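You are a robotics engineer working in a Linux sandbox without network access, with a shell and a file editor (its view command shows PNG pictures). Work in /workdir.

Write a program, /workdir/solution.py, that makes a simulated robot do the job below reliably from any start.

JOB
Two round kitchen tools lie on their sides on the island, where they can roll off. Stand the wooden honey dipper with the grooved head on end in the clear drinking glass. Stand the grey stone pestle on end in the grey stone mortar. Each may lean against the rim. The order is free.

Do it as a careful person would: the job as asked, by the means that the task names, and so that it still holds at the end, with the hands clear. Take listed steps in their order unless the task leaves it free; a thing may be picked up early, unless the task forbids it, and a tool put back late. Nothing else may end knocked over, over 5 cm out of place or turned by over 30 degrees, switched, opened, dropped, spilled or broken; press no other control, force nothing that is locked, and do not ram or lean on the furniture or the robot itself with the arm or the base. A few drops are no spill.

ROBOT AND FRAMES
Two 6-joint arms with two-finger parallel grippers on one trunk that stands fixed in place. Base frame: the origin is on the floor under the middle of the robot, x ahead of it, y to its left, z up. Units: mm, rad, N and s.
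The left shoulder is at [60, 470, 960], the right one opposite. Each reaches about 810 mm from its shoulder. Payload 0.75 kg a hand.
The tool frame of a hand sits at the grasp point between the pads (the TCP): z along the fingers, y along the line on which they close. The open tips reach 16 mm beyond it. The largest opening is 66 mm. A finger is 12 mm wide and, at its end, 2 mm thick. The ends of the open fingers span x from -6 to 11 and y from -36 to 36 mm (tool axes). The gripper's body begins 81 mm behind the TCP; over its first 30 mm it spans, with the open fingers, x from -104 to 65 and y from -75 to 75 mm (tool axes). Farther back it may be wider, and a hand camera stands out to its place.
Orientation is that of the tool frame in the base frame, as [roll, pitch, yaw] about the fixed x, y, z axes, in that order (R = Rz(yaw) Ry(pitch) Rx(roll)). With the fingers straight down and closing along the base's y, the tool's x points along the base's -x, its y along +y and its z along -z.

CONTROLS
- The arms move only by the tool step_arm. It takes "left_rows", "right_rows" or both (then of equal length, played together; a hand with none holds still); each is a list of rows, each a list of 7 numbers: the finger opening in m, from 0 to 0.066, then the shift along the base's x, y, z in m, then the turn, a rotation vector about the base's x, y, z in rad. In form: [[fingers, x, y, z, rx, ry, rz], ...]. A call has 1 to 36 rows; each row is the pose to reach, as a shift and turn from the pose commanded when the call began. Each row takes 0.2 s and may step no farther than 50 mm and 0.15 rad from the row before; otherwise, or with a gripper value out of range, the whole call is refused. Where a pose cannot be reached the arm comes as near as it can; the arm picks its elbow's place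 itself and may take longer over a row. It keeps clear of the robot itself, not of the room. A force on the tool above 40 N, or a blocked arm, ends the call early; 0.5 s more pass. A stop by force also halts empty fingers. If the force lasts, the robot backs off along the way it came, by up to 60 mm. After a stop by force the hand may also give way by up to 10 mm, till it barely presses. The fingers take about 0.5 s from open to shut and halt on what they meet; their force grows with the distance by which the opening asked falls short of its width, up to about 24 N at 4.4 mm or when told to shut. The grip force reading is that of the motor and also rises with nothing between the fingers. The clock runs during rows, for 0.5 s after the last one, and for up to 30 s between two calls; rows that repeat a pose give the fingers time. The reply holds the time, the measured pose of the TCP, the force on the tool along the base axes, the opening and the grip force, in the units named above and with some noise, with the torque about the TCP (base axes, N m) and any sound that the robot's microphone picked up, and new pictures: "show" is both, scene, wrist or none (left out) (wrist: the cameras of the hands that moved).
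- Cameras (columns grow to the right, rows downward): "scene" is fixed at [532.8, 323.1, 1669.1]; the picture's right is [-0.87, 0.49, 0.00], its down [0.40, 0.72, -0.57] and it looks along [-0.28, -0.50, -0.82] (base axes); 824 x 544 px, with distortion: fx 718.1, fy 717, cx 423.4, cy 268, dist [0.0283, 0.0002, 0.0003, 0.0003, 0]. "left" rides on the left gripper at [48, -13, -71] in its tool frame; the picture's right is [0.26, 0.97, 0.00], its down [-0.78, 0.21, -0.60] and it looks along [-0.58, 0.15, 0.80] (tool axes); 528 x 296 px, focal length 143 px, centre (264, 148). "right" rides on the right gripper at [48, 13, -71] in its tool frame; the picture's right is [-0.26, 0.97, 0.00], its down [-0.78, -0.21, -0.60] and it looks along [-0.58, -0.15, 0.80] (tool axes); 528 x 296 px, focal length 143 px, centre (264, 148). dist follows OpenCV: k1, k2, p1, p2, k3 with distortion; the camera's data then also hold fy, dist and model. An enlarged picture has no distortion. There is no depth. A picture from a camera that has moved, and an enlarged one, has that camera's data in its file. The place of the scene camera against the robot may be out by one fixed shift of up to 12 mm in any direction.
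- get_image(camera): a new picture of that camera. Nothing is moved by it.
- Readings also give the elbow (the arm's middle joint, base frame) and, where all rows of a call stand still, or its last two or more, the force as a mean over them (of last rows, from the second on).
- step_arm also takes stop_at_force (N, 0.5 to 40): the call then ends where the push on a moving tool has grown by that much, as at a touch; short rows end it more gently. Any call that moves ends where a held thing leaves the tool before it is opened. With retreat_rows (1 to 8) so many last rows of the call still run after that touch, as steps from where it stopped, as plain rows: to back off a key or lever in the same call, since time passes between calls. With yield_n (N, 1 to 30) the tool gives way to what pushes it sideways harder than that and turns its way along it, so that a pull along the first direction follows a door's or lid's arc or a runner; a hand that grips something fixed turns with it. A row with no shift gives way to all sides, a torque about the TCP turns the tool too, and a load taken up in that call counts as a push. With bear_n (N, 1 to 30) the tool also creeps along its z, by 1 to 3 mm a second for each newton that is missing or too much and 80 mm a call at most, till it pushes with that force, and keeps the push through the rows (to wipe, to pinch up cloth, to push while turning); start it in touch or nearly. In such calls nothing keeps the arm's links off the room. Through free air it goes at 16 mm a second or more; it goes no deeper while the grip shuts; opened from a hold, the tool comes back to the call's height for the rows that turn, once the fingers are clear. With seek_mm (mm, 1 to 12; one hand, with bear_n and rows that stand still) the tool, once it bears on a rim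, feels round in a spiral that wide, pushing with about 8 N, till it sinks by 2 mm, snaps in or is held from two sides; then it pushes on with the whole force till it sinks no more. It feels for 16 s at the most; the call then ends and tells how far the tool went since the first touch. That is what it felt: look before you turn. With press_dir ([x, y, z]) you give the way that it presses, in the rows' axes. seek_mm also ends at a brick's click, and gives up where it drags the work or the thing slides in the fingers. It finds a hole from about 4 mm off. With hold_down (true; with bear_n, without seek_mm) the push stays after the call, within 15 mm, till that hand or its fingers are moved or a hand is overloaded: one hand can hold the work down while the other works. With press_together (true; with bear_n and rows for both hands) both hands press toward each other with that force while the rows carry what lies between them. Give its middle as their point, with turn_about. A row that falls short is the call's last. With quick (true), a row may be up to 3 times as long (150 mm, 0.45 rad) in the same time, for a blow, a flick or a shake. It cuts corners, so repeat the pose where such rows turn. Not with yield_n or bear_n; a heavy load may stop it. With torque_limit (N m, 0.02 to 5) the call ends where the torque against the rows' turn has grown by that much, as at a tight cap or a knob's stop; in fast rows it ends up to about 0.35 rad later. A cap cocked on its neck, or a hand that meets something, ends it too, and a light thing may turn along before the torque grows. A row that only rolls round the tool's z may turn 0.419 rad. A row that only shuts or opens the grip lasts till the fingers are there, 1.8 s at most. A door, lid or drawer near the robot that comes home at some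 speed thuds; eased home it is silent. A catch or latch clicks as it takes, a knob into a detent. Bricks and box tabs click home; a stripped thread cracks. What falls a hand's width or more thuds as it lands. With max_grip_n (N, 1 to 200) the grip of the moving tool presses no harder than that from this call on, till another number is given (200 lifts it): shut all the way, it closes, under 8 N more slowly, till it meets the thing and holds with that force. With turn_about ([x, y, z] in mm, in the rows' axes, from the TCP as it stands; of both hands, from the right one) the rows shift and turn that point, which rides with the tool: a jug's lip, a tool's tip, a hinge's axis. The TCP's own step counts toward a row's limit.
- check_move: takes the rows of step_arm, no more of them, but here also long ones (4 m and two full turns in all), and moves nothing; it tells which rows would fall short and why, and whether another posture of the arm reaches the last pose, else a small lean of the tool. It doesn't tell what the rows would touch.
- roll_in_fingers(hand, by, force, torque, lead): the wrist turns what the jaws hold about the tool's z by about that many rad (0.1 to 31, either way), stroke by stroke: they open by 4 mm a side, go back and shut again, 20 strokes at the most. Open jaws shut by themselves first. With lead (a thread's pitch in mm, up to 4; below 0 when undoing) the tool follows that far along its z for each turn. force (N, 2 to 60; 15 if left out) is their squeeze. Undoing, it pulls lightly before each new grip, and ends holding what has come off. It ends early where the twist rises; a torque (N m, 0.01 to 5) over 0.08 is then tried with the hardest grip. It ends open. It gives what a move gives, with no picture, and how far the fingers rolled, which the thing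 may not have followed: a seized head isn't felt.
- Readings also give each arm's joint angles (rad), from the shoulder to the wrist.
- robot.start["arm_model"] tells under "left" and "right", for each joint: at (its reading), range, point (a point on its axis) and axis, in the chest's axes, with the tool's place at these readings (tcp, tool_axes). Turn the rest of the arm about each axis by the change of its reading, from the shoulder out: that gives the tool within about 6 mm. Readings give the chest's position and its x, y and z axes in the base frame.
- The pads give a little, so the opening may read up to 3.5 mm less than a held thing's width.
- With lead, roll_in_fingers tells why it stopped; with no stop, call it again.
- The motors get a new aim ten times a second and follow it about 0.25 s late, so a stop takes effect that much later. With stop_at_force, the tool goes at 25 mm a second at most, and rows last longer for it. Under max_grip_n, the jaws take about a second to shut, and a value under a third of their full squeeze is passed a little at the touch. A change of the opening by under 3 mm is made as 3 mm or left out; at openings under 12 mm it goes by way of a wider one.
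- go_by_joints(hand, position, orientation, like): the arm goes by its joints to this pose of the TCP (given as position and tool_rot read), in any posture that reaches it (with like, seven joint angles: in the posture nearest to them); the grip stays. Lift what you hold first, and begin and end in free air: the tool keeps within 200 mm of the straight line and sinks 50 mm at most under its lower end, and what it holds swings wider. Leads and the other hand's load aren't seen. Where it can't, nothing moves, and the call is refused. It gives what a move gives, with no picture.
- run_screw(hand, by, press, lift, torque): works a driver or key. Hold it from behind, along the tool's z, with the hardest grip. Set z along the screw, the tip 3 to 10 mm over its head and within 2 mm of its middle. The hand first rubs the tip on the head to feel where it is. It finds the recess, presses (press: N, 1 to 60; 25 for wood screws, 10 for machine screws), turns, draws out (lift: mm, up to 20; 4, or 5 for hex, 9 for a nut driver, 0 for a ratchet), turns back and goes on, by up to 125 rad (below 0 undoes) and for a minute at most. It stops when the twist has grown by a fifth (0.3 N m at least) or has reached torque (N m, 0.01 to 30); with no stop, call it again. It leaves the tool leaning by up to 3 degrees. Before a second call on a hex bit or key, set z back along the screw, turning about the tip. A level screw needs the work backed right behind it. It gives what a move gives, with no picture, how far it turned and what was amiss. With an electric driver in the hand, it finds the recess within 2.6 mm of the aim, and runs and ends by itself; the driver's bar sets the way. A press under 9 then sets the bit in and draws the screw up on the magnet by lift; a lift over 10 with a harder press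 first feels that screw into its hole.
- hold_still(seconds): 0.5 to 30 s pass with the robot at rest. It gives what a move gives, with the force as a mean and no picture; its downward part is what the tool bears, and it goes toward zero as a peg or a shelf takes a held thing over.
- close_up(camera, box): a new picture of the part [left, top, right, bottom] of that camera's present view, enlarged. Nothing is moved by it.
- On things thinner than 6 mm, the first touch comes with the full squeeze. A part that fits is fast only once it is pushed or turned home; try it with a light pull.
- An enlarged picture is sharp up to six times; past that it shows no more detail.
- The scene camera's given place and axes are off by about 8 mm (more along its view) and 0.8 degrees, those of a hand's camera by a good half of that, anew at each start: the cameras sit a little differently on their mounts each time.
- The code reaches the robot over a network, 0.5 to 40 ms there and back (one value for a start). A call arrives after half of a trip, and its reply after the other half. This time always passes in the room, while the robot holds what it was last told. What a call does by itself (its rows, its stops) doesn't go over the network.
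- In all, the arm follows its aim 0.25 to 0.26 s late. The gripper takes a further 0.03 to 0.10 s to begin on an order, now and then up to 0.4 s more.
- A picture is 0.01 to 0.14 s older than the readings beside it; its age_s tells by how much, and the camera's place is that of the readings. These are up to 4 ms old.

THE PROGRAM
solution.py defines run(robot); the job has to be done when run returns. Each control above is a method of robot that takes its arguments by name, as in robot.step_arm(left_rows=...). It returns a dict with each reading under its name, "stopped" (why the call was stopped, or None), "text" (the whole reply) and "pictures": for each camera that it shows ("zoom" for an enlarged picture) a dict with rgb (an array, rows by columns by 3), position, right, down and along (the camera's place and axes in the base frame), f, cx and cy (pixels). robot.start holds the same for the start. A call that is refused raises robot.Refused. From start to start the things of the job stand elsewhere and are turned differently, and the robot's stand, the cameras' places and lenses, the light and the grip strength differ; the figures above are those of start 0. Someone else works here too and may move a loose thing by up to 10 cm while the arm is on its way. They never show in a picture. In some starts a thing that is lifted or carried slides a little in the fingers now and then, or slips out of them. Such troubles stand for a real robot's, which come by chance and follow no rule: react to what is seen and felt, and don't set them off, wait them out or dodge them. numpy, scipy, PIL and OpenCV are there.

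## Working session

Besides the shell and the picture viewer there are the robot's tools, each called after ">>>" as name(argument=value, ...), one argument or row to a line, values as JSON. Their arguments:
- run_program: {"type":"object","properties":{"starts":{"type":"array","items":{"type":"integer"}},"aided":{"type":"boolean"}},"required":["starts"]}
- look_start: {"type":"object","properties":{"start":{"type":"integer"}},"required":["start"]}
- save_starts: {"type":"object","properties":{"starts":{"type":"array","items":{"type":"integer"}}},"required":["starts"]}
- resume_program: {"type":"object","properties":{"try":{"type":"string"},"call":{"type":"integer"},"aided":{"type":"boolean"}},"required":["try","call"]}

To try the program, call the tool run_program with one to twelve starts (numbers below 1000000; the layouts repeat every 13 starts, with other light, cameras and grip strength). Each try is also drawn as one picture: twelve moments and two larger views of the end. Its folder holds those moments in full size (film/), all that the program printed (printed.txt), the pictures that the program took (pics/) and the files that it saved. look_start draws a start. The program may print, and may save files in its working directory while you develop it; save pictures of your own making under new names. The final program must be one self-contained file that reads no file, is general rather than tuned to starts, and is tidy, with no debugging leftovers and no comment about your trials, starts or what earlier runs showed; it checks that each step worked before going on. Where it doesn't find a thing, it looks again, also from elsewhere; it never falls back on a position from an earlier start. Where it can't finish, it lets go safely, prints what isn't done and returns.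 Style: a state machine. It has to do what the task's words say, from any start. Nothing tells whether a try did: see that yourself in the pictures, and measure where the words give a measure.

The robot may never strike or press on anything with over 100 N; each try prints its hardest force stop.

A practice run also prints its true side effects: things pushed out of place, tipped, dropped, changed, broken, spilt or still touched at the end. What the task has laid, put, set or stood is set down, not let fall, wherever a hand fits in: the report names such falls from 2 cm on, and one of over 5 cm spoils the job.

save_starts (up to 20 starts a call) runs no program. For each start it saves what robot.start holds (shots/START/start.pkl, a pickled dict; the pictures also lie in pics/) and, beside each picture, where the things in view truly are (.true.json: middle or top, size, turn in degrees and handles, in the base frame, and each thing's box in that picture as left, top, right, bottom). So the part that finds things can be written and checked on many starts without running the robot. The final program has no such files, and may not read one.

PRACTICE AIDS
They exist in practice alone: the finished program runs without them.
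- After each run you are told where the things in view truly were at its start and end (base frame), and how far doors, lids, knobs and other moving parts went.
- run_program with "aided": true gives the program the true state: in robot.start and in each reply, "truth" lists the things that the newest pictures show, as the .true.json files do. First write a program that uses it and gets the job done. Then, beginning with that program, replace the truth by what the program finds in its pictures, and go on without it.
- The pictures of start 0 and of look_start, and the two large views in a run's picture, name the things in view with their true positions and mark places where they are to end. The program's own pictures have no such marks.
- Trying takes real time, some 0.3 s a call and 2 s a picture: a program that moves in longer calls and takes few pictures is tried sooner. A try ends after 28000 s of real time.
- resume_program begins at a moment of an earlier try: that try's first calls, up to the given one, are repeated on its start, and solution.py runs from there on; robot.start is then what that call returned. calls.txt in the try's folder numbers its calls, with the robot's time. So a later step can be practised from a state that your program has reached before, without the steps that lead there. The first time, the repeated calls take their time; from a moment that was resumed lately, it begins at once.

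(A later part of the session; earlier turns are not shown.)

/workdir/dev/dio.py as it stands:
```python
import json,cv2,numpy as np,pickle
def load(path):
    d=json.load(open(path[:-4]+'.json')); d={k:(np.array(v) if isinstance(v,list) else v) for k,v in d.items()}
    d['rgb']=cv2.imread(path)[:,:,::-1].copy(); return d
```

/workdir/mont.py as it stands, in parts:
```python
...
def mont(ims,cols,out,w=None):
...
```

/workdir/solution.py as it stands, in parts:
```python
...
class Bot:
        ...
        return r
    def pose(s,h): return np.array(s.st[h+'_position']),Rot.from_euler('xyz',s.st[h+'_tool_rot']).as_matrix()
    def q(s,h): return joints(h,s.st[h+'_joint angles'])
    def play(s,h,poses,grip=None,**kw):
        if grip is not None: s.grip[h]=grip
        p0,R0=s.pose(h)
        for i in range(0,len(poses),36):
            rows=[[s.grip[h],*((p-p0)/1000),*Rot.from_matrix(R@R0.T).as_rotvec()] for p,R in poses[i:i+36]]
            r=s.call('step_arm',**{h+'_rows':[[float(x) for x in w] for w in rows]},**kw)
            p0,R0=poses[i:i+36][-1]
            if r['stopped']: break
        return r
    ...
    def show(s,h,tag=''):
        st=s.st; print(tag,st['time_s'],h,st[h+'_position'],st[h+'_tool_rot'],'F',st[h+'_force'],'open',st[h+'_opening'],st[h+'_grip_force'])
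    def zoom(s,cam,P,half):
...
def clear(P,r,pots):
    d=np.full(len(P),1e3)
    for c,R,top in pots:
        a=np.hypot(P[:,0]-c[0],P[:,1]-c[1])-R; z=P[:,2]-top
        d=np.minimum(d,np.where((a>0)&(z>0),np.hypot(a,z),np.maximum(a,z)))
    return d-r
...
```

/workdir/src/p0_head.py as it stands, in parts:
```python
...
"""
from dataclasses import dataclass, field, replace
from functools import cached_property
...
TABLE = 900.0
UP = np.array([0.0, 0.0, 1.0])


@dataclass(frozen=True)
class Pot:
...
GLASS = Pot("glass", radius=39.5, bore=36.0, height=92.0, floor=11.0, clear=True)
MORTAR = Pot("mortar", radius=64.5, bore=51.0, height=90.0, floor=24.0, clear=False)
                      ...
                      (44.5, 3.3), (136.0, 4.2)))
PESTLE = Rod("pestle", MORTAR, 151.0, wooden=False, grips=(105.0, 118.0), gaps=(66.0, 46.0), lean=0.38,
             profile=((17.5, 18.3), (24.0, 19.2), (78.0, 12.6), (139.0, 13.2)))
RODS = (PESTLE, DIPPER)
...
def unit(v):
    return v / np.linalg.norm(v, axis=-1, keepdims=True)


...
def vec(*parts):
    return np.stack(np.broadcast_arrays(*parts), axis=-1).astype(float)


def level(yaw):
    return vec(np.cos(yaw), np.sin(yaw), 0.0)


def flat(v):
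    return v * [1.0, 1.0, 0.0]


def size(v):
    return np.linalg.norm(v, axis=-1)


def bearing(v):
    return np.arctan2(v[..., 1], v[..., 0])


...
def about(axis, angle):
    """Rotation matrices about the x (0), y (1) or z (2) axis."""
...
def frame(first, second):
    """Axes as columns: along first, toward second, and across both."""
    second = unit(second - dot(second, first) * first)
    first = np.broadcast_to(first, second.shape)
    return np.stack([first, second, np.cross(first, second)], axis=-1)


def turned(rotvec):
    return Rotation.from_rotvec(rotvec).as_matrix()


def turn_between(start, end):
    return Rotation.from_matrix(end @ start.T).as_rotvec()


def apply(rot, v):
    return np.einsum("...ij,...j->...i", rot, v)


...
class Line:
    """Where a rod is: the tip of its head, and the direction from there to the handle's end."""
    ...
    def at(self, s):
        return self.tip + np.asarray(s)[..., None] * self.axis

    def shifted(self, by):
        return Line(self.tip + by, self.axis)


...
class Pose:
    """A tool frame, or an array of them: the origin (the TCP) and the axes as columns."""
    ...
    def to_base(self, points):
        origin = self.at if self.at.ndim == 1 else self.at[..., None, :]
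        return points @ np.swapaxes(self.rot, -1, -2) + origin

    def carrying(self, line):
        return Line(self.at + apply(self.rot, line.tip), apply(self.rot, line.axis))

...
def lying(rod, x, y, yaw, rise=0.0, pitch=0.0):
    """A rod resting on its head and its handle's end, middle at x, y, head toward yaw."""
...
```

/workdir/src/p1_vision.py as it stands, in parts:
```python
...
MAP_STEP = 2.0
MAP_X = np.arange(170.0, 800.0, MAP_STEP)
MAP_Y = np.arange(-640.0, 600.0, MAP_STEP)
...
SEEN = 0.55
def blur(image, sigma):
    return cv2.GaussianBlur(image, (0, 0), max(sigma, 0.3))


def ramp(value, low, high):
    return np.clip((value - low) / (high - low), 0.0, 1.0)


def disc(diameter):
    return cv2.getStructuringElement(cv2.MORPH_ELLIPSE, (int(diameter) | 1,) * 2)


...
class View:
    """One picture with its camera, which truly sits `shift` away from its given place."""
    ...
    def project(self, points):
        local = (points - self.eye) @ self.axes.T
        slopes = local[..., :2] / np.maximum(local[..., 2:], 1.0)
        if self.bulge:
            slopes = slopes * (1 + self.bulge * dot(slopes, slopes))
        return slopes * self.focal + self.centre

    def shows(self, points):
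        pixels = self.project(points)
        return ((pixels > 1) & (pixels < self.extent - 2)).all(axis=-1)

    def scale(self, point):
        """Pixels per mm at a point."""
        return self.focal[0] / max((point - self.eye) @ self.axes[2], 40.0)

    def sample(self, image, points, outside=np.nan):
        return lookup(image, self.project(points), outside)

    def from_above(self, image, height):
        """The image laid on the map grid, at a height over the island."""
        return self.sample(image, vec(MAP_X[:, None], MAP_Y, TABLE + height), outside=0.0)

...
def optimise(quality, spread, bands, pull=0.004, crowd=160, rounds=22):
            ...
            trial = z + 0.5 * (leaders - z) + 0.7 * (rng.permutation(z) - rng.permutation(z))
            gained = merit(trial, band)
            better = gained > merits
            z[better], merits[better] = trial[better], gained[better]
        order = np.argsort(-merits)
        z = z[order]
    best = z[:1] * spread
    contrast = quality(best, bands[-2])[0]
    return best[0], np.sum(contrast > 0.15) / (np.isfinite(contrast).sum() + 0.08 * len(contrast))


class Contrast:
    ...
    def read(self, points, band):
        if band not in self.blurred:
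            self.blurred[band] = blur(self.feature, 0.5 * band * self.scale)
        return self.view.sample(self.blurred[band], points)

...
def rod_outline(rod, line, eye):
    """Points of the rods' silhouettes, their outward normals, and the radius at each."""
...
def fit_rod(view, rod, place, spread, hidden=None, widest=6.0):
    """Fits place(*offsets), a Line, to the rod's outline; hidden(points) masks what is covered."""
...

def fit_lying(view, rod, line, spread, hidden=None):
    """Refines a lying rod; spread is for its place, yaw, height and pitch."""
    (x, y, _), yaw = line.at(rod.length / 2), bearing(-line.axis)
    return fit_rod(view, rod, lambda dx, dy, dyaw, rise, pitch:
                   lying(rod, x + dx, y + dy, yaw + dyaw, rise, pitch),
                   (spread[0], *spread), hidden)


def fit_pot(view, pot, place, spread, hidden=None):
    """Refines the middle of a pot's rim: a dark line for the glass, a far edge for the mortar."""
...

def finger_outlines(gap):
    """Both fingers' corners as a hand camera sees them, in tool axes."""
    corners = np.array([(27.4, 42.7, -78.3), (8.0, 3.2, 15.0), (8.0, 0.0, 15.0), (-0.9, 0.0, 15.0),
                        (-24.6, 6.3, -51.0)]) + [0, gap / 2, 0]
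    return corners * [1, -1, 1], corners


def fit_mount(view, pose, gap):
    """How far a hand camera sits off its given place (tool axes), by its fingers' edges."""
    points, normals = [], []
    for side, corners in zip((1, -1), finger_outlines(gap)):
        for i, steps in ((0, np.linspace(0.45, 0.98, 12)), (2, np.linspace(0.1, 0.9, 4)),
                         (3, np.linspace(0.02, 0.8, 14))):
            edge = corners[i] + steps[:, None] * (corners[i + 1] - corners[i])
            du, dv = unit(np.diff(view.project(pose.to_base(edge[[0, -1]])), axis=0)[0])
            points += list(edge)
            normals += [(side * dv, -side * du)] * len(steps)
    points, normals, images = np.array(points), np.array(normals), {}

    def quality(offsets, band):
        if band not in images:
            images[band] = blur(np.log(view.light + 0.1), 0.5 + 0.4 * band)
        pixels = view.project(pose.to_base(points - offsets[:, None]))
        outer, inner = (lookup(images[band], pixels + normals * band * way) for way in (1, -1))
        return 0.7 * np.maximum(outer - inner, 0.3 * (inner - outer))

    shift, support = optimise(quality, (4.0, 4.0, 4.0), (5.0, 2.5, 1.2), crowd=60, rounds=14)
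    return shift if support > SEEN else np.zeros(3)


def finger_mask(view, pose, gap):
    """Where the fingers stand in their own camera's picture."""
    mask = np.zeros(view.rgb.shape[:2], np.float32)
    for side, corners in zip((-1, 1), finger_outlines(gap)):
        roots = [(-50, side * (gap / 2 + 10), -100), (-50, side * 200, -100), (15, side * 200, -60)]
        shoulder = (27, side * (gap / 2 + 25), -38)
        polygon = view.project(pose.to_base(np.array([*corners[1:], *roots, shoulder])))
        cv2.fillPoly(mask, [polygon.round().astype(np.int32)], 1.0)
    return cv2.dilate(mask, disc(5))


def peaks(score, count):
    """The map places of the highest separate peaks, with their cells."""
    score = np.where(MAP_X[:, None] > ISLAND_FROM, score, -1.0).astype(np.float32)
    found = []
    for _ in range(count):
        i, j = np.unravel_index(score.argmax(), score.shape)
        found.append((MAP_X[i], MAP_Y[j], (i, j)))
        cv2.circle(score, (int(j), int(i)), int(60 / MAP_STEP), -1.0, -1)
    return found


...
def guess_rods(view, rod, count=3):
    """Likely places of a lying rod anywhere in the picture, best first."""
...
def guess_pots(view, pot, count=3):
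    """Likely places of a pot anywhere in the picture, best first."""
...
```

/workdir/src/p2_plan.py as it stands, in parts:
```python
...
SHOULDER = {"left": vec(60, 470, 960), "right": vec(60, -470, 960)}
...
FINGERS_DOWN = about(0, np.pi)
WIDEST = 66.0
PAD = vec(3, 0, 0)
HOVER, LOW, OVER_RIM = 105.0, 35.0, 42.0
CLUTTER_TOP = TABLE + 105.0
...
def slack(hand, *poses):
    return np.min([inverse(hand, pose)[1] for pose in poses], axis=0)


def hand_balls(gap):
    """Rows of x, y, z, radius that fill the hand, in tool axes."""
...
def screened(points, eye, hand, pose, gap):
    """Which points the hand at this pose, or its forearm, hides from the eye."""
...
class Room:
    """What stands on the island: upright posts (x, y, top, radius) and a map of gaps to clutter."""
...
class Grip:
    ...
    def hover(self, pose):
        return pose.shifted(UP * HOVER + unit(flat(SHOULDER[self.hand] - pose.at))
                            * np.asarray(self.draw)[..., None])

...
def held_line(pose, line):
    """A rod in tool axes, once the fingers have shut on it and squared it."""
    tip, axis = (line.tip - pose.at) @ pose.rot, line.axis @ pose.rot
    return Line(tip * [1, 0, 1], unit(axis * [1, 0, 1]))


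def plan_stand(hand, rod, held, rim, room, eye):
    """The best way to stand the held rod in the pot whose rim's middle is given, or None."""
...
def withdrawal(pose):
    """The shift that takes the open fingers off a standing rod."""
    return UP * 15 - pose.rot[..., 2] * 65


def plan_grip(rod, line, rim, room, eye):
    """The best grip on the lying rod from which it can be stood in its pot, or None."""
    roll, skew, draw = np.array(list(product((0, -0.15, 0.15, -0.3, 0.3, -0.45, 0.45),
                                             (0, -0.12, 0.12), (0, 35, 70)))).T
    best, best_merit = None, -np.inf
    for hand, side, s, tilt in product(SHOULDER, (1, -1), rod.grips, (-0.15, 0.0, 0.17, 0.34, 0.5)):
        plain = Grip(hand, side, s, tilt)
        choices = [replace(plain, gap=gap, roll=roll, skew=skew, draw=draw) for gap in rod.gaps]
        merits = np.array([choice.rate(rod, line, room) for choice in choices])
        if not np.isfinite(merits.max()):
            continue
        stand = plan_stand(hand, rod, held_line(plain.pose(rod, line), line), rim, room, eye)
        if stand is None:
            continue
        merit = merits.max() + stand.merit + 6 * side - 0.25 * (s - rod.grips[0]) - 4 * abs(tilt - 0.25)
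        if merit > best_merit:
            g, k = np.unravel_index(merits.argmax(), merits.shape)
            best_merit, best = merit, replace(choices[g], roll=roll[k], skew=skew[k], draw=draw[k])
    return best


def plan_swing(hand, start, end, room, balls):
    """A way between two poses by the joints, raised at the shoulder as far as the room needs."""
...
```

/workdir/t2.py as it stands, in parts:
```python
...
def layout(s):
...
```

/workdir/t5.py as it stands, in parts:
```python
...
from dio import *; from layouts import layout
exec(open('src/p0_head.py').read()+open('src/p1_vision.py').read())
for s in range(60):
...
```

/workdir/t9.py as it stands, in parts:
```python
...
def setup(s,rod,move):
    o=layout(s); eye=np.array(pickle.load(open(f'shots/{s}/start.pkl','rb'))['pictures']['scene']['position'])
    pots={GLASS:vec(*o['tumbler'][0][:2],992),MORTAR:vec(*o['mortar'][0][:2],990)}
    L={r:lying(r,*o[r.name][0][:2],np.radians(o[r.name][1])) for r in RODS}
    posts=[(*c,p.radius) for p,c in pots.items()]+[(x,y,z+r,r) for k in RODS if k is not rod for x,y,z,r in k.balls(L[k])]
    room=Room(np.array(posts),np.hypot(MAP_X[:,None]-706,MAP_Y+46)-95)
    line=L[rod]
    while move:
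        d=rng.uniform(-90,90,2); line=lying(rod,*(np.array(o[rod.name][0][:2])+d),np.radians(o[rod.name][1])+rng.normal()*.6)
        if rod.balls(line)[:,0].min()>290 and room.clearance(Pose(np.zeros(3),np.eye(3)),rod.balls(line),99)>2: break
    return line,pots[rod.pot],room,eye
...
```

```bash
cd /workdir
python - <<'E'
p='src/p0_head.py'; s=open(p).read()
s=s.replace('grips=(105.0, 118.0)','grips=(108.0, 118.0)').replace('from dataclasses import dataclass, field, replace','from collections import Counter\nfrom dataclasses import dataclass, replace')
open(p,'w').write(s)
p='src/p2_plan.py'; s=open(p).read()
s=s.replace('''        merit = merits.max() + stand.merit + 6 * side - 0.25 * (s - rod.grips[0]) - 4 * abs(tilt - 0.25)
''','''        overhang = (s - rod.grips[0]) * (0.25 if rod.wooden else 0.6)
        merit = merits.max() + stand.merit + 6 * side - overhang - 4 * abs(tilt - 0.25)
''')
open(p,'w').write(s)
p='src/p1_vision.py'; s=open(p).read()
s=s.replace('''    return best[0], np.sum(contrast > 0.15) / (np.isfinite(contrast).sum() + 0.08 * len(contrast))
''','''    return best[0], np.mean(contrast > 0.15) / (max(np.isfinite(contrast).mean(), 0.3) + 0.05)
''')
a=s.index('def finger_mask('); b=s.index('def peaks(')
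s=s[:a]+'''def behind_fingers(view, pose, gap, sides=(-1, 1)):
    """A test for the points that these fingers cover in their own camera's picture."""
    mask = np.zeros(view.rgb.shape[:2], np.float32)
    for side in sides:
        rest = [(-50, gap / 2 + 10, -100), (-50, 200, -100), (15, 200, -60), (27, gap / 2 + 25, -38)]
        corners = np.vstack([finger_outline(gap)[1:], rest]) * [1, side, 1]
        cv2.fillPoly(mask, [view.project(pose.to_base(corners)).round().astype(np.int32)], 1.0)
    return lambda points: view.sample(blur(mask, 1.0), points) > 0.2


def behind_wall(eye, rim, pot):
    """A test for the points that a stone pot's wall covers."""
    def hidden(points):
        share = (rim[2] - points[..., 2:]) / (eye[2] - points[..., 2:])
        radii = [size(flat(points + (eye - points) * share * k - rim)) for k in (0.0, 0.5, 1.0)]
        return (share[..., 0] > 0) & (np.min(radii, 0) < pot.radius + 3) & (np.max(radii, 0) > pot.bore)
    return hidden


def fit_held(view, rod, pose, gap, held):
    """Refines a gripped rod, in tool axes, from the hand's own picture."""
    s = (PAD - held.tip) @ held.axis

    def place(slide, sink, pivot, aside, twist):
        axis = apply(about(2, twist) @ about(1, pivot), held.axis)
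        return Line(held.at(s) + vec(0, aside, sink) - axis * np.asarray(s + slide)[..., None], axis)

    covered = behind_fingers(view, pose, gap, [np.sign((view.eye - pose.at) @ pose.rot[:, 1])])
    line, support = fit_rod(view, rod, lambda *offsets: pose.carrying(place(*offsets)),
                            (7.0, 3.0, 0.15 if rod.wooden else 0.25, 1.0, 0.02),
                            lambda points: covered(points) & ((points - pose.at) @ pose.rot[:, 0] < 12), 3.0)
    return pose.own(line), support


def fit_hanging(view, rod, line, sway, hidden):
    """Refines a rod that hangs from the fingers, from a distance; sway is for its direction."""
    def place(dx, dy, dz, lean_x, lean_y):
        axis = unit(line.axis + vec(lean_x, lean_y, 0))
        return Line(line.at(110) + vec(dx, dy, dz) - axis * 110, axis)

    return fit_rod(view, rod, place, (9.0, 9.0, 1.5, sway, sway), hidden)


def fit_standing(view, rod, rim):
    """Fits a rod that stands head down in its pot."""
    pot, (s, radius) = rod.pot, rod.head
    head = rim + UP * (pot.floor - pot.height + s)

    def place(dx, dy, dz, lean_x, lean_y):
        offset = vec(dx, dy, 0)
        offset = offset * np.minimum(1, (pot.bore - radius) / (size(offset)[..., None] + 0.1))
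        axis = unit(vec(np.clip(lean_x, -1.3, 1.3), np.clip(lean_y, -1.3, 1.3), 1))
        return Line(head + offset + vec(0, 0, dz) - axis * s, axis)

    return fit_rod(view, rod, place, (12.0, 12.0, 1.5, 0.4, 0.4),
                   None if pot.clear else behind_wall(view.eye, rim, pot))


def clutter_gaps(view, known):
    """A map of distances to tall things, apart from the known ones (rows of x, y, top, radius)."""
    odd = np.maximum(ramp(view.colourful, 0.12, 0.2), ramp(view.light, 0.3, 0.2))
    tall = np.min([view.sample(odd, vec(MAP_X[:, None], MAP_Y, TABLE + height), outside=2.0)
                   for height in (25.0, 50.0, 75.0)], axis=0)
    tall = (tall > 0.5) & (MAP_X[:, None] > np.where(tall > 1.5, 660, 480))
    for x, y, _, radius in known:
        tall &= np.hypot(MAP_X[:, None] - x, MAP_Y - y) > radius + 25
    tall = cv2.morphologyEx(tall.astype(np.uint8), cv2.MORPH_OPEN, disc(7))
    return cv2.distanceTransform(1 - tall, cv2.DIST_L2, 5).clip(0, 500) * MAP_STEP - 20


'''+s[b:]
a=s.index('def finger_outlines('); b=s.index('def fit_mount(')
s=s[:a]+'''def finger_outline(gap):
    """The corners of the finger on the tool's +y side, as a hand camera sees them."""
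    return np.array([(27.4, 42.7, -78.3), (8.0, 3.2, 15.0), (8.0, 0.0, 15.0), (-0.9, 0.0, 15.0),
                     (-24.6, 6.3, -51.0)]) + [0, gap / 2, 0]


'''+s[b:]
s=s.replace('''    for side, corners in zip((1, -1), finger_outlines(gap)):
''','''    for side in (-1, 1):
        corners = finger_outline(gap) * [1, side, 1]
''').replace('normals += [(side * dv, -side * du)]','normals += [(-side * dv, side * du)]')
s=s.replace('''def fit_lying(view, rod, line, spread, hidden=None):
    """Refines a lying rod; spread is for its place, yaw, height and pitch."""
    (x, y, _), yaw = line.at(rod.length / 2), bearing(-line.axis)
    return fit_rod(view, rod, lambda dx, dy, dyaw, rise, pitch:
                   lying(rod, x + dx, y + dy, yaw + dyaw, rise, pitch),
                   (spread[0], *spread), hidden)
''','''def fit_lying(view, rod, line, spread, hidden=None):
    """Refines a lying rod; spread is for its place, yaw, height and pitch."""
    (x, y, _), yaw = rod.middle(line), bearing(-line.axis)
    fitted, support = fit_rod(view, rod, lambda dx, dy, dyaw, rise, pitch:
                              lying(rod, x + dx, y + dy, yaw + dyaw, rise, pitch),
                              (spread[0], *spread), hidden)
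    return lying(rod, *rod.middle(fitted)[:2], bearing(-fitted.axis)), support
''')
open(p,'w').write(s)
p='src/p0_head.py'; s=open(p).read()
s=s.replace('''    def shifted(self, by):
        return Pose(''','''    def own(self, line):
        return Line((line.tip - self.at) @ self.rot, line.axis @ self.rot)

    def shifted(self, by):
        return Pose(''')
s=s.replace('''UP = np.array([0.0, 0.0, 1.0])
''','''UP = np.array([0.0, 0.0, 1.0])
PAD = np.array([3.0, 0.0, 0.0])
WIDEST = 66.0
''')
open(p,'w').write(s)
p='src/p2_plan.py'; s=open(p).read()
s=s.replace('WIDEST = 66.0\nPAD = vec(3, 0, 0)\n','')
s=s.replace('''    tip, axis = (line.tip - pose.at) @ pose.rot, line.axis @ pose.rot
    return Line(tip * [1, 0, 1], unit(axis * [1, 0, 1]))
''','''    own = pose.own(line)
    return Line(own.tip * [1, 0, 1], unit(own.axis * [1, 0, 1]))
''')
open(p,'w').write(s)
E
cat > src/p3_robot.py <<'E'
# ---------------------------------------------------------------- the robot

class Setback(Exception):
    """A step did not work; the message says how."""


class Arm:
    """One arm with its fingers and its camera."""

    def __init__(self, robot, hand):
        self.robot, self.hand, self.readings = robot, hand, robot.start
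        self.gap = self.opening
        self.mount = fit_mount(View(robot.start["pictures"][hand]), self.pose, self.gap)
        self.parked = Pose(vec(280, 450 * np.sign(SHOULDER[hand][1]), 1170), about(2, np.pi) @ FINGERS_DOWN)

    @property
    def pose(self):
        return Pose(np.array(self.readings[self.hand + "_position"], float),
                    Rotation.from_euler("xyz", self.readings[self.hand + "_tool_rot"]).as_matrix())

    @property
    def opening(self):
        return float(self.readings[self.hand + "_opening"])

    def look(self):
        picture = self.robot.get_image(camera=self.hand)["pictures"][self.hand]
        return View(picture, self.pose.rot @ self.mount)

    def follow(self, poses, **options):
        """Plays the poses, a row each. Returns whether a touch that was asked for ended it."""
        origin, rows = self.pose, []
        for k, pose in enumerate(poses):
            turn = turn_between(origin.rot, pose.rot)
            rows.append([float(v) for v in (self.gap / 1000, *(pose.at - origin.at) / 1000, *turn)])
            if len(rows) == 36 or size(turn) > 2.8 or k == len(poses) - 1:
                self.readings = self.robot.step_arm(**{self.hand + "_rows": rows}, **options)
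                stopped = self.readings["stopped"]
                if stopped and "as much as was asked" in stopped:
                    return True
                if stopped:
                    raise Setback(stopped)
                origin, rows = pose, []
        return False

    def move(self, goal, step=15.0, **options):
        """Goes along a straight line."""
        start = self.pose
        shift, turn = goal.at - start.at, turn_between(start.rot, goal.rot)
        count = int(max(size(shift) / step, size(turn) / 0.08)) + 1
        return self.follow([Pose(start.at + shift * t, turned(turn * t) @ start.rot)
                            for t in np.arange(1, count + 1) / count], **options)

    def settle(self, goal):
        """Goes to a pose and makes up for what the soft joints leave short."""
        for _ in range(3):
            self.move(goal)
            if size(goal.at - self.pose.at) < 2.5:
                break

    def swing(self, goal, room, load=None):
        """Goes a longer way, by the joints and over what stands about."""
        balls = hand_balls(self.gap) if load is None else np.vstack([hand_balls(30), load])
        way = plan_swing(self.hand, self.pose, goal, room, balls)
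        turns = Rotation.from_matrix(way.rot[1:] @ np.swapaxes(way.rot[:-1], 1, 2)).magnitude()
        progress = np.cumsum(np.maximum(size(np.diff(way.at, axis=0)) / 40, turns / 0.125))
        count = int(progress[-1] * (1.6 if load is None else 2.0)) + 3
        t = np.arange(1, count + 1) / count
        eased = (t - np.sin(2 * np.pi * t) / (4 * np.pi)) * progress[-1]
        self.follow([way[k + 1] for k in np.searchsorted(progress, eased - 1e-9)])

    def fingers(self, gap, rows=2):
        self.gap = float(np.clip(gap, 0, WIDEST))
        self.follow([self.pose] * rows)

    def sink(self, goal, beyond=0.0, early=0.0, step=2.0):
        """Feels its way down to a pose, or at most `beyond` below it; a touch within `early` of
        it counts as arriving. Friction also sets off the guard, so a touch higher up is tried again."""
        stalls = 0
        for _ in range(8):
            before = self.pose.at[2]
            touched = self.move(goal.shifted(-UP * beyond), step, stop_at_force=6)
            if not touched or self.pose.at[2] < goal.at[2] + early:
                return
            stalls = stalls + 1 if before - self.pose.at[2] < 1.5 else 0
            if stalls == 2:
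                break
        raise Setback("something is in the way")

    def rise(self, height):
        """Goes up to a height, drawing back toward the shoulder as far as the reach needs."""
        pose = self.pose
        if pose.at[2] < height - 10:
            goals = [pose.shifted(UP * (height - pose.at[2]) + unit(flat(SHOULDER[self.hand] - pose.at)) * draw)
                     for draw in (0, 30, 60, 90)]
            self.move(max(goals, key=lambda goal: min(slack(self.hand, goal), 0.05)))

    def park(self, room):
        if size(self.parked.at - self.pose.at) > 40:
            self.rise(TABLE + 125)
            self.gap = WIDEST
            self.swing(self.parked, room)


class Scene:
    """The fixed camera; bias is how far it has been found to sit off its given place."""

    def __init__(self, robot):
        self.robot, self.bias = robot, np.zeros(3)

    @property
    def fixed(self):
        return View(self.robot.start["pictures"]["scene"], self.bias)

    def look(self):
        return View(self.robot.get_image(camera="scene")["pictures"]["scene"], self.bias)

    def zoom(self, point, radius=110.0):
        view = self.fixed
        half = radius * view.scale(point)
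        middle = np.clip(view.project(point), half, view.extent - half)
        box = [int(v) for v in (*(middle - half), *(middle + half))]
        return View(self.robot.close_up(camera="scene", box=box)["pictures"]["zoom"], self.bias)


E
cat > src/p4_job.py <<'E'
# ---------------------------------------------------------------- the job

TRIES = 12
SURE = 0.8
LOOKOUTS = ((350, 230), (350, -230), (480, -260), (480, 260), (400, -60), (400, 470), (400, -470))


def first_sure(fits):
    """The first of the (thing, support) pairs that is sure, else the best that is seen, else None."""
    best, best_support = None, SEEN
    for thing, support in fits:
        if support > SURE:
            return thing
        if support > best_support:
            best, best_support = thing, support
    return best


class Job:
    """The state machine: each state is a method that returns the next one."""

    def __init__(self, robot):
        self.robot, self.scene = robot, Scene(robot)
        self.arms = {hand: Arm(robot, hand) for hand in SHOULDER}
        self.clutter = np.full((len(MAP_X), len(MAP_Y)), 500.0)
        self.rims, self.lying, self.standing = {}, {}, {}
        self.searched, self.released, self.tries, self.trouble = set(), set(), Counter(), {}
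        self.rod = self.grip = self.arm = self.held = self.stand = self.mismatch = None

    def run(self):
        state = self.survey
        for _ in range(400):
            try:
                state = state()
            except (Setback, self.robot.Refused) as setback:
                print(f"{state.__name__}: {setback}")
                self.trouble[self.rod] = str(setback)
                state = self.recover
            if state is None:
                break
        for rod in RODS:
            if rod in self.standing:
                print(f"The {rod.name} stands in the {rod.pot.name}.")
            else:
                print(f"NOT DONE: the {rod.name} is not seen standing in the {rod.pot.name}"
                      f" ({self.trouble.get(rod, 'not reached')}).")

    def room(self, without=None):
        posts = [(*rim, pot.radius) for pot, rim in self.rims.items()]
        for rod, line in {**self.lying, **self.standing}.items():
            if rod is not without:
                posts += [(x, y, z + r, r) for x, y, z, r in rod.balls(line)]
        return Room(np.array(posts), self.clutter)

    def holding(self):
        return self.held is not None and self.arm.opening > self.rod.radius(120) * 0.8

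    def correct_bias(self, by):
        """Shifts the scene camera, and with it all that was found in its pictures."""
        self.scene.bias = self.scene.bias + by
        self.rims = {pot: rim + by for pot, rim in self.rims.items()}
        for lines in (self.lying, self.standing):
            lines.update({rod: line.shifted(by) for rod, line in lines.items()})

    # ------------------------------------------------------------ finding things

    def find_pot(self, pot, view, closer):
        def guesses():
            if pot in self.rims:
                yield self.rims[pot]
            yield from guess_pots(view, pot)

        return first_sure(fit_pot(closer(guess), pot, guess, 7.0) for guess in guesses()
                          if view.shows(guess))

    def find_lying(self, rod, view, closer, hidden):
        def fits():
            for guess in guess_rods(view, rod):
                near = closer(rod.middle(guess))
                turned_round = lying(rod, *rod.middle(guess)[:2], bearing(guess.axis))
                line, support = max((fit_lying(near, rod, line, (10.0, 0.12, 1.0, 0.01), hidden)
                                     for line in (guess, turned_round)), key=lambda fit: fit[1])
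                if all(size(flat(rod.middle(line) - rim)) > pot.bore for pot, rim in self.rims.items()):
                    yield line, support

        return first_sure(fits())

    def find_rod(self, rod, view):
        """Notes where the scene camera shows the rod: standing in its pot, or lying."""
        self.standing.pop(rod, None)
        self.lying.pop(rod, None)
        rim = self.rims.get(rod.pot)
        upright, support = None, 0.0
        if rod in self.released and rim is not None:
            upright, support = fit_standing(self.scene.zoom(rim), rod, rim)
        line = None
        if support < SURE:
            mortar = self.rims.get(MORTAR)
            line = self.find_lying(rod, view, self.scene.zoom,
                                   None if mortar is None else behind_wall(view.eye, mortar, MORTAR))
        if line is not None:
            self.lying[rod] = line
        elif support > SEEN:
            self.standing[rod] = upright

    def missing(self):
        return ([pot for pot in (MORTAR, GLASS) if pot not in self.rims]
                + [rod for rod in RODS if rod not in self.lying and rod not in self.standing])

    def sight(self, spread, allowed):
        """Looks at the lying rod from the hand. Returns whether it lies where it was thought to."""
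        rod, arm, view = self.rod, self.arm, self.arm.look()
        thought = self.lying[rod]
        line, support = fit_lying(view, rod, thought, (spread, 0.12, 4.0, 0.04),
                                  behind_fingers(view, arm.pose, arm.opening))
        if support < SEEN:
            raise Setback(f"the {rod.name} is not under the hand")
        shift = flat(line.at(self.grip.s) - thought.at(self.grip.s))
        if size(shift) > allowed or line.axis @ thought.axis < np.cos(0.25):
            if rod not in self.searched:
                self.mismatch = rod, thought, shift
                return False
        elif rod not in self.searched:
            self.correct_bias(shift)
        self.lying[rod] = line
        return True

    # ------------------------------------------------------------ states

    def survey(self):
        """With both arms aside, finds the pots and the rods in the scene picture."""
        for arm in self.arms.values():
            arm.park(self.room())
        view = self.scene.look()
        for pot in (MORTAR, GLASS):
            rim = self.find_pot(pot, view, self.scene.zoom)
            self.rims.pop(pot, None)
            if rim is not None:
                self.rims[pot] = rim
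        for rod in RODS:
            self.find_rod(rod, view)
        self.searched.clear()
        self.clutter = clutter_gaps(view, self.room().posts)
        if self.mismatch is not None:
            (rod, thought, shift), self.mismatch = self.mismatch, None
            if rod in self.lying and size(self.lying[rod].tip - thought.tip) < 6 and size(shift) < 70:
                self.correct_bias(shift)
        return self.search if self.missing() else self.choose

    def search(self):
        """Looks from the hands for what the scene camera doesn't show."""
        for x, y in LOOKOUTS:
            wanted = [thing for thing in self.missing() if self.tries[thing] < TRIES]
            if not wanted:
                break
            arm = self.arms["left" if y > 0 else "right"]
            arm.swing(Pose(vec(x, y, TABLE + 215), arm.parked.rot), self.room())
            view = arm.look()
            covered = behind_fingers(view, arm.pose, arm.opening)
            for thing in wanted:
                if isinstance(thing, Pot):
                    found, places = self.find_pot(thing, view, lambda _: view), self.rims
                else:
                    found, places = self.find_lying(thing, view, lambda _: view, covered), self.lying
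                if found is not None:
                    places[thing] = found
                    self.searched.add(thing)
            arm.park(self.room())
        for thing in self.missing():
            self.tries[thing] += TRIES // 2
            self.trouble[thing] = "not found"
        return self.choose

    def choose(self):
        """Picks a rod that still lies, and a grip for it."""
        for rod in RODS:
            if rod in self.lying and rod.pot in self.rims and self.tries[rod] < TRIES:
                grip = plan_grip(rod, self.lying[rod], self.rims[rod.pot], self.room(rod), self.scene.fixed.eye)
                if grip is not None:
                    self.rod, self.grip, self.arm = rod, grip, self.arms[grip.hand]
                    self.tries[rod] += 1
                    return self.approach
                self.trouble[rod] = "no room or reach to take it"
        if any(self.tries[thing] < TRIES for thing in self.missing()):
            return self.survey
        return None

    def approach(self):
        """Hovers over the rod and makes sure that it is still there."""
        rod, arm, grip = self.rod, self.arm, self.grip
        arm.gap = grip.gap
        arm.swing(grip.hover(grip.pose(rod, self.lying[rod])), self.room())
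        return self.aim if self.sight(18.0, 20.0) else self.survey

    def aim(self):
        """Comes down close over the rod and looks once more."""
        rod, arm, grip = self.rod, self.arm, self.grip
        arm.settle(grip.pose(rod, self.lying[rod]).shifted(UP * LOW))
        return self.grasp if self.sight(8.0, 22.0) else self.survey

    def grasp(self):
        """Feels for the island's top with the fingertips and shuts them on the handle."""
        rod, arm, line = self.rod, self.arm, self.lying[self.rod]
        pose, width = self.grip.pose(rod, line), 2 * rod.radius(self.grip.s)
        arm.settle(pose.shifted(UP * 22))
        arm.sink(pose, beyond=8.0, early=7.0 + abs(self.grip.roll) * (arm.gap - width) / 2)
        arm.fingers(width + 8)
        arm.sink(Pose(arm.pose.at, pose.rot), beyond=4.0, early=9.0)
        arm.fingers(0, rows=4)
        if not 0.5 * width < arm.opening < width + 7:
            raise Setback(f"the fingers missed the handle of the {rod.name}")
        self.held = held_line(Pose(vec(*arm.pose.at[:2], pose.at[2]), arm.pose.rot), line)
        return self.carry

    def carry(self):
        """Lifts the rod and turns it head down over its pot."""
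        rod, arm = self.rod, self.arm
        arm.move(self.grip.hover(arm.pose), step=12.0)
        self.check_hold()
        self.bring_over()
        return self.line_up

    def check_hold(self):
        """Measures how the rod sits in the fingers. Returns by what angle it has turned, or None."""
        rod, arm = self.rod, self.arm
        if not self.holding():
            raise Setback(f"the {rod.name} has left the fingers")
        held, support = fit_held(arm.look(), rod, arm.pose, arm.opening + 2, self.held)
        if support < SEEN:
            return None
        angle, self.held = np.arccos(min(held.axis @ self.held.axis, 1.0)), held
        return angle

    def bring_over(self):
        rod, room = self.rod, self.room(self.rod)
        self.stand = plan_stand(self.arm.hand, rod, self.held, self.rims[rod.pot], room, self.scene.fixed.eye)
        if self.stand is None:
            raise Setback(f"no room or reach at the {rod.pot.name}")
        self.arm.swing(self.stand.over, room, rod.balls(self.held))

    def line_up(self):
        """Brings the head over the pot's middle, as the scene camera shows both."""
        rod, arm, pot = self.rod, self.arm, self.rod.pot
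        for _ in range(4):
            pivot = self.check_hold()
            if pivot is not None and pivot > 0.1:
                self.bring_over()
                continue
            arm.settle(self.stand.over)
            view, pose = self.scene.zoom(self.rims[pot] + UP * 50, 130.0), arm.pose

            def hidden(points):
                return screened(points, view.eye, arm.hand, pose, arm.opening)

            rim, support = fit_pot(view, pot, self.rims[pot], 5.0, hidden)
            if support < SEEN:
                rim = self.rims[pot]
            line, support = fit_hanging(view, rod, pose.carrying(self.held), 0.06, hidden)
            if support < SEEN:
                line = pose.carrying(self.held)
            error = flat(rim - line.at(rod.head[0]))
            shift = flat(pose.at + error - self.stand.over.at)
            self.stand = replace(self.stand, over=self.stand.over.shifted(shift),
                                 down=self.stand.down.shifted(shift), leant=self.stand.leant.shifted(shift))
            if size(error) < 12:
                return self.lower
        raise Setback(f"the {rod.name} doesn't come to hang over the {pot.name}")

    def lower(self):
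        """Lowers the rod into the pot, leans it on the rim and sets it on the bottom."""
        arm, stand = self.arm, self.stand
        arm.settle(stand.over.shifted(-UP * (OVER_RIM - 20)))
        arm.sink(stand.down.shifted(UP * 22), early=6.0, step=5.0)
        self.check_hold()
        arm.move(stand.leant.shifted(UP * 18), step=5.0)
        arm.sink(stand.leant, beyond=6.0, early=8.0)
        return self.release

    def release(self):
        """Eases the fingers open and draws them off the rod."""
        arm, width = self.arm, self.arm.opening
        self.standing[self.rod] = arm.pose.carrying(self.held)
        self.lying.pop(self.rod)
        self.released.add(self.rod)
        self.held = None
        arm.fingers(width + 5, rows=3)
        arm.fingers(width + 18)
        arm.move(arm.pose.shifted(withdrawal(arm.pose)), step=10.0)
        arm.rise(TABLE + 200)
        return self.survey

    def recover(self):
        """After a setback: lays a held rod back on the island, and lets go."""
        if self.holding():
            return self.lay_down
        if self.held is not None:
            self.released.add(self.rod)
            self.held = None
        if self.arm is not None and self.arm.gap < self.grip.gap:
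            self.arm.fingers(self.grip.gap)
        return self.survey

    def lay_down(self):
        rod, arm, line = self.rod, self.arm, self.lying[self.rod]
        held, self.held = self.held, None
        rot = frame(line.axis, -UP) @ frame(held.axis, UP).T
        pose = Pose(line.tip - apply(rot, held.tip), rot)
        arm.rise(max(arm.pose.at[2], TABLE + 225 if arm.pose.at[2] > TABLE + 90 else 0))
        arm.swing(self.grip.hover(pose), self.room(rod), rod.balls(held))
        arm.move(pose.shifted(UP * 25))
        arm.sink(pose, beyond=6.0, early=15.0)
        arm.fingers(self.grip.gap)
        return self.survey


def run(robot):
    Job(robot).run()
E
cat > dev/trace.py <<'E'


# ======== dev tracing (not part of the final program)
import pickle as _pk, time as _tm, traceback as _tb
_LOG=[]; _TR={}; _J=[None]; _N=[0]
def _say(*a):
    t=' '.join(str(np.round(x,2).tolist()) if isinstance(x,(np.ndarray,np.floating,float)) else str(x) for x in a)
    open('trace.txt','a').write(t+'\n')
class _Spy:
    def __init__(s,r): s._r=r; s.start=r.start; s.Refused=r.Refused
    def __getattr__(s,n):
        def f(**kw):
            r=getattr(s._r,n)(**kw); _N[0]+=1
            for t in r.get('truth') or []:
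                if 'centre' in t: _TR[t['name']]=t
            _LOG.append((n,kw,{k:v for k,v in r.items() if k not in('pictures','text')}))
            if n=='step_arm':
                h='left' if 'left_rows' in kw else 'right'; rows=kw[h+'_rows']
                _say('   ',_N[0],'t',r['time_s'],h[0],len(rows),'rows',np.round(np.array(rows[-1][:4])*1000,0),'->',r[h+'_position'],'F',r[h+'_force'],'op',r[h+'_opening'],(r['stopped'] or '')[-45:],*[k for k in kw if 'rows' not in k])
            elif r.get('pictures'): _say('   ',_N[0],n,kw)
            return r
        return f
_K=[0]
def _draw(view,pts,name,sup):
    im=np.ascontiguousarray(view.rgb.astype(np.uint8)[:,:,::-1])
    for u in view.project(pts).reshape(-1,2):
        if np.abs(u).max()<5000: cv2.circle(im,tuple(u.round().astype(int).tolist()),1 if im.shape[1]<600 else 2,(0,0,255),-1)
    t=f'{_K[0]} c{_N[0]} {name} {sup:.2f}'; k=im.shape[1]/700; cv2.putText(im,t,(4,int(26*k)),0,k,(0,0,0),5); cv2.putText(im,t,(4,int(26*k)),0,k,(0,255,255),2)
    cv2.imwrite(f'fit{_K[0]:03d}_{name}.jpg',im); _K[0]+=1
def _wrapfit(name):
    f=globals()[name]
    def g(view,thing,*a,**k):
        r,sup=f(view,thing,*a,**k)
        if isinstance(thing,Pot):
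            _draw(view,r+thing.radius*level(np.arange(0,6.3,.12)),name[4:],sup); t=_TR.get('tumbler' if thing.clear else 'mortar')
            _say('  fit',_K[0]-1,name,thing.name,r.round(),'sup',sup,'err',(r-t['centre'])[:2].round() if t else '')
        else:
            line=a[0].carrying(r) if name=='fit_held' else r; t=_TR.get(thing.name)
            _draw(view,rod_outline(thing,Line(line.tip[None],line.axis[None]),view.eye)[0],name[4:],sup)
            x=('s %.0f z0 %.0f tilt %.0f'%((PAD-r.tip)@r.axis,r.at((PAD-r.tip)@r.axis)[2],np.degrees(np.arcsin(-r.axis[2])))) if name=='fit_held' else ''
            _say('  fit',_K[0]-1,name,thing.name,thing.middle(line).round(),'yaw %.0f lean %.0f'%(np.degrees(bearing(-line.axis)),np.degrees(np.arccos(line.axis[2]))),x,'sup',sup,'err',(thing.middle(line)-t['centre']).round() if t else '')
        return r,sup
    globals()[name]=g
for _n in('fit_pot','fit_lying','fit_held','fit_hanging','fit_standing'): _wrapfit(_n)
def _wrapstate(name):
    f=getattr(Job,name)
    def g(self):
        _say('STATE',name,self.rod and self.rod.name,self.grip if name=='approach' else '','bias',self.scene.bias.round())
        try: return f(self)
        except Exception as e: _say('  !!',repr(e)); raise
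    g.__name__=name; setattr(Job,name,g)
for _n in[n for n in 'survey search choose approach aim grasp carry line_up lower release recover lay_down back_off'.split() if hasattr(Job,n)]: _wrapstate(_n)
def run(robot):
    try:
        j=Job(_Spy(robot)); j.run()
        print({r.name[:3]:int(np.degrees(np.arccos(l.axis[2]))) for r,l in j.standing.items()},'cpu %.0f'%_tm.process_time())
    except Exception: _say(_tb.format_exc()); print(_tb.format_exc()[-500:])
    finally: _pk.dump(_LOG,open('log.pkl','wb'))
E
cat > build.sh <<'E'
#!/bin/bash
# ./build.sh [dev]  -> solution.py
cd /workdir; cat src/p*.py > solution.py; [ "$1" = dev ] && cat dev/trace.py >> solution.py; python -c "import solution" && wc -l solution.py
E
chmod +x build.sh; ./build.sh dev
cat > t10.py <<'E'
import sys,time,glob; sys.path.insert(0,'dev')
from dio import *; from layouts import layout; from mont import mont; from dbg import *
exec(''.join(open(f).read() for f in sorted(glob.glob('src/p[012]*.py'))))
ims=[]
for s in range(12):
    d=pickle.load(open(f'shots/{s}/start.pkl','rb')); v=View(d['pictures']['scene']); o=layout(s)
    posts=[(*o['tumbler'][0],40),(*o['mortar'][0],65)]+[(x,y,z,r) for k in RODS for x,y,z,r in k.balls(lying(k,*o[k.name][0][:2],np.radians(o[k.name][1])))]
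    g=clutter_gaps(v,posts); im=np.ascontiguousarray(v.from_above(v.rgb,50).astype(np.uint8)[:,:,::-1]); im[abs(g)<1.5]=(0,0,255); ims.append(im)
mont(ims,3,'pics/m.png',530)
E
python t10.py
```

```text
1266 solution.py
```

View /workdir/pics/m.png

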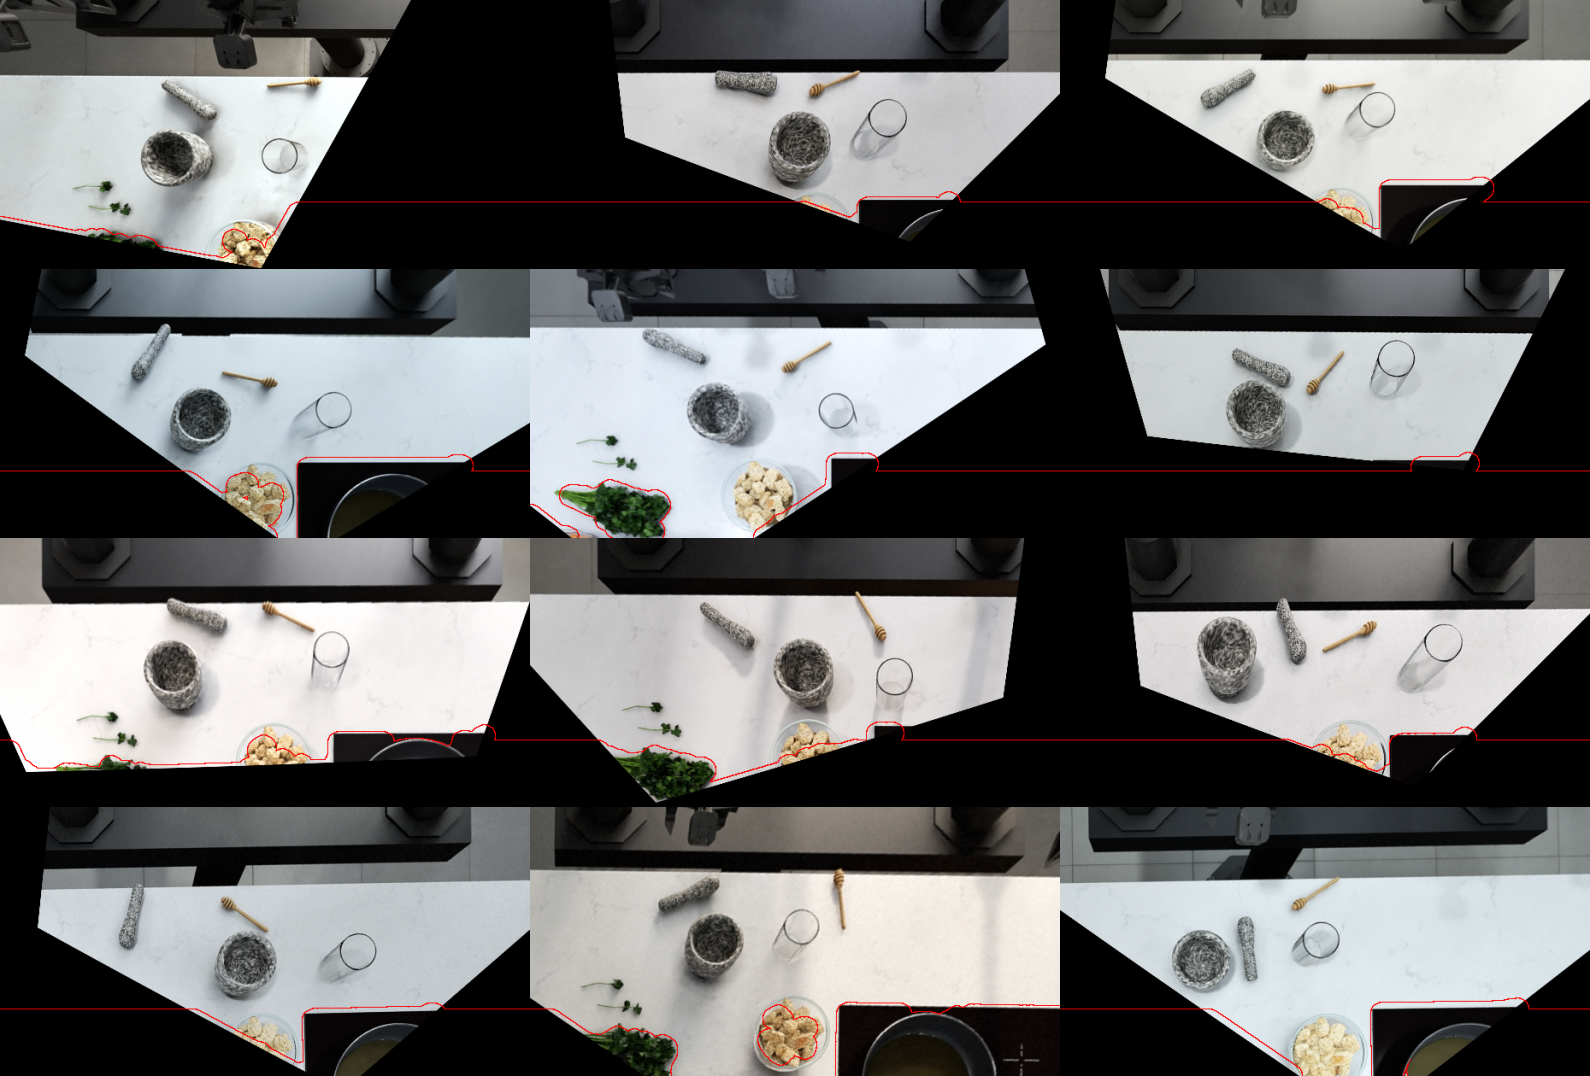

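```bash
cd /workdir; python - <<'E'
p='src/p1_vision.py'; s=open(p).read()
s=s.replace('''    odd = np.maximum(ramp(view.colourful, 0.12, 0.2), ramp(view.light, 0.3, 0.2))
''','''    odd = np.maximum(ramp(view.colourful, 0.07, 0.12), ramp(view.light, 0.3, 0.2))
    odd = cv2.morphologyEx(odd, cv2.MORPH_CLOSE, disc(17))
''').replace('* MAP_STEP - 20','* MAP_STEP - 28').replace('radius + 25','radius + 35')
open(p,'w').write(s)
E
python t10.py; ./build.sh dev
```

```text
1267 solution.py
```

>>> run_program(
  starts=[2],
  aided=true,
)

```text
start 2: the program ran to its end; ended at 977 s after 539 calls; force stops 0; side effects: none; picture: runs/008_start2/film.png
truly, at the start (base frame, mm): honey dipper middle [351.0, 64.0, 912.0], turned -82.0 degrees; pestle middle [357.0, -243.0, 919.0], turned -59.0 degrees; mortar top [510.0, -115.0, 924.0], turned 103.0 degrees; tumbler middle [448.0, 91.0, 946.0], turned 138.0 degrees; mortar middle [510.0, -115.0, 945.0], turned 103.0 degrees; parsley sprig middle [562.0, -428.0, 909.0], turned 94.0 degrees; piece of bread middle [649.0, -5.0, 980.0]; parsley sprig middle [612.0, -385.0, 909.0], turned 86.0 degrees; piece of bread middle [649.0, -24.0, 961.0]; piece of bread middle [655.0, -3.0, 961.0]; piece of bread middle [664.0, 26.0, 974.0]; piece of bread middle [664.0, -42.0, 971.0]; piece of bread middle [673.0, -25.0, 968.0]; piece of bread middle [691.0, 58.0, 977.0]; piece of bread middle [683.0, 51.0, 956.0]; piece of bread middle [687.0, 1.0, 981.0]
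truly, at the end (base frame, mm): honey dipper middle [452.0, 68.0, 978.0], turned 102.0 degrees; tumbler top [444.0, 90.0, 912.0], turned 138.0 degrees; pestle middle [471.0, -108.0, 994.0], turned -17.0 degrees; mortar top [510.0, -115.0, 924.0], turned 103.0 degrees; parsley sprig middle [562.0, -428.0, 909.0], turned 94.0 degrees
grasp: something is in the way
lower: something is in the way
lower: something is in the way
line_up: the honey dipper doesn't come to hang over the glass
lower: something is in the way
lower: something is in the way
lower: something is in the way
lower: something is in the way
lower: something is in the way
line_up: the honey dipper doesn't come to hang over the glass
lower: something is in the way
The pestle stands in the mortar.
The honey dipper stands in the glass.
{'pes': 23, 'hon': 24} cpu 117
```

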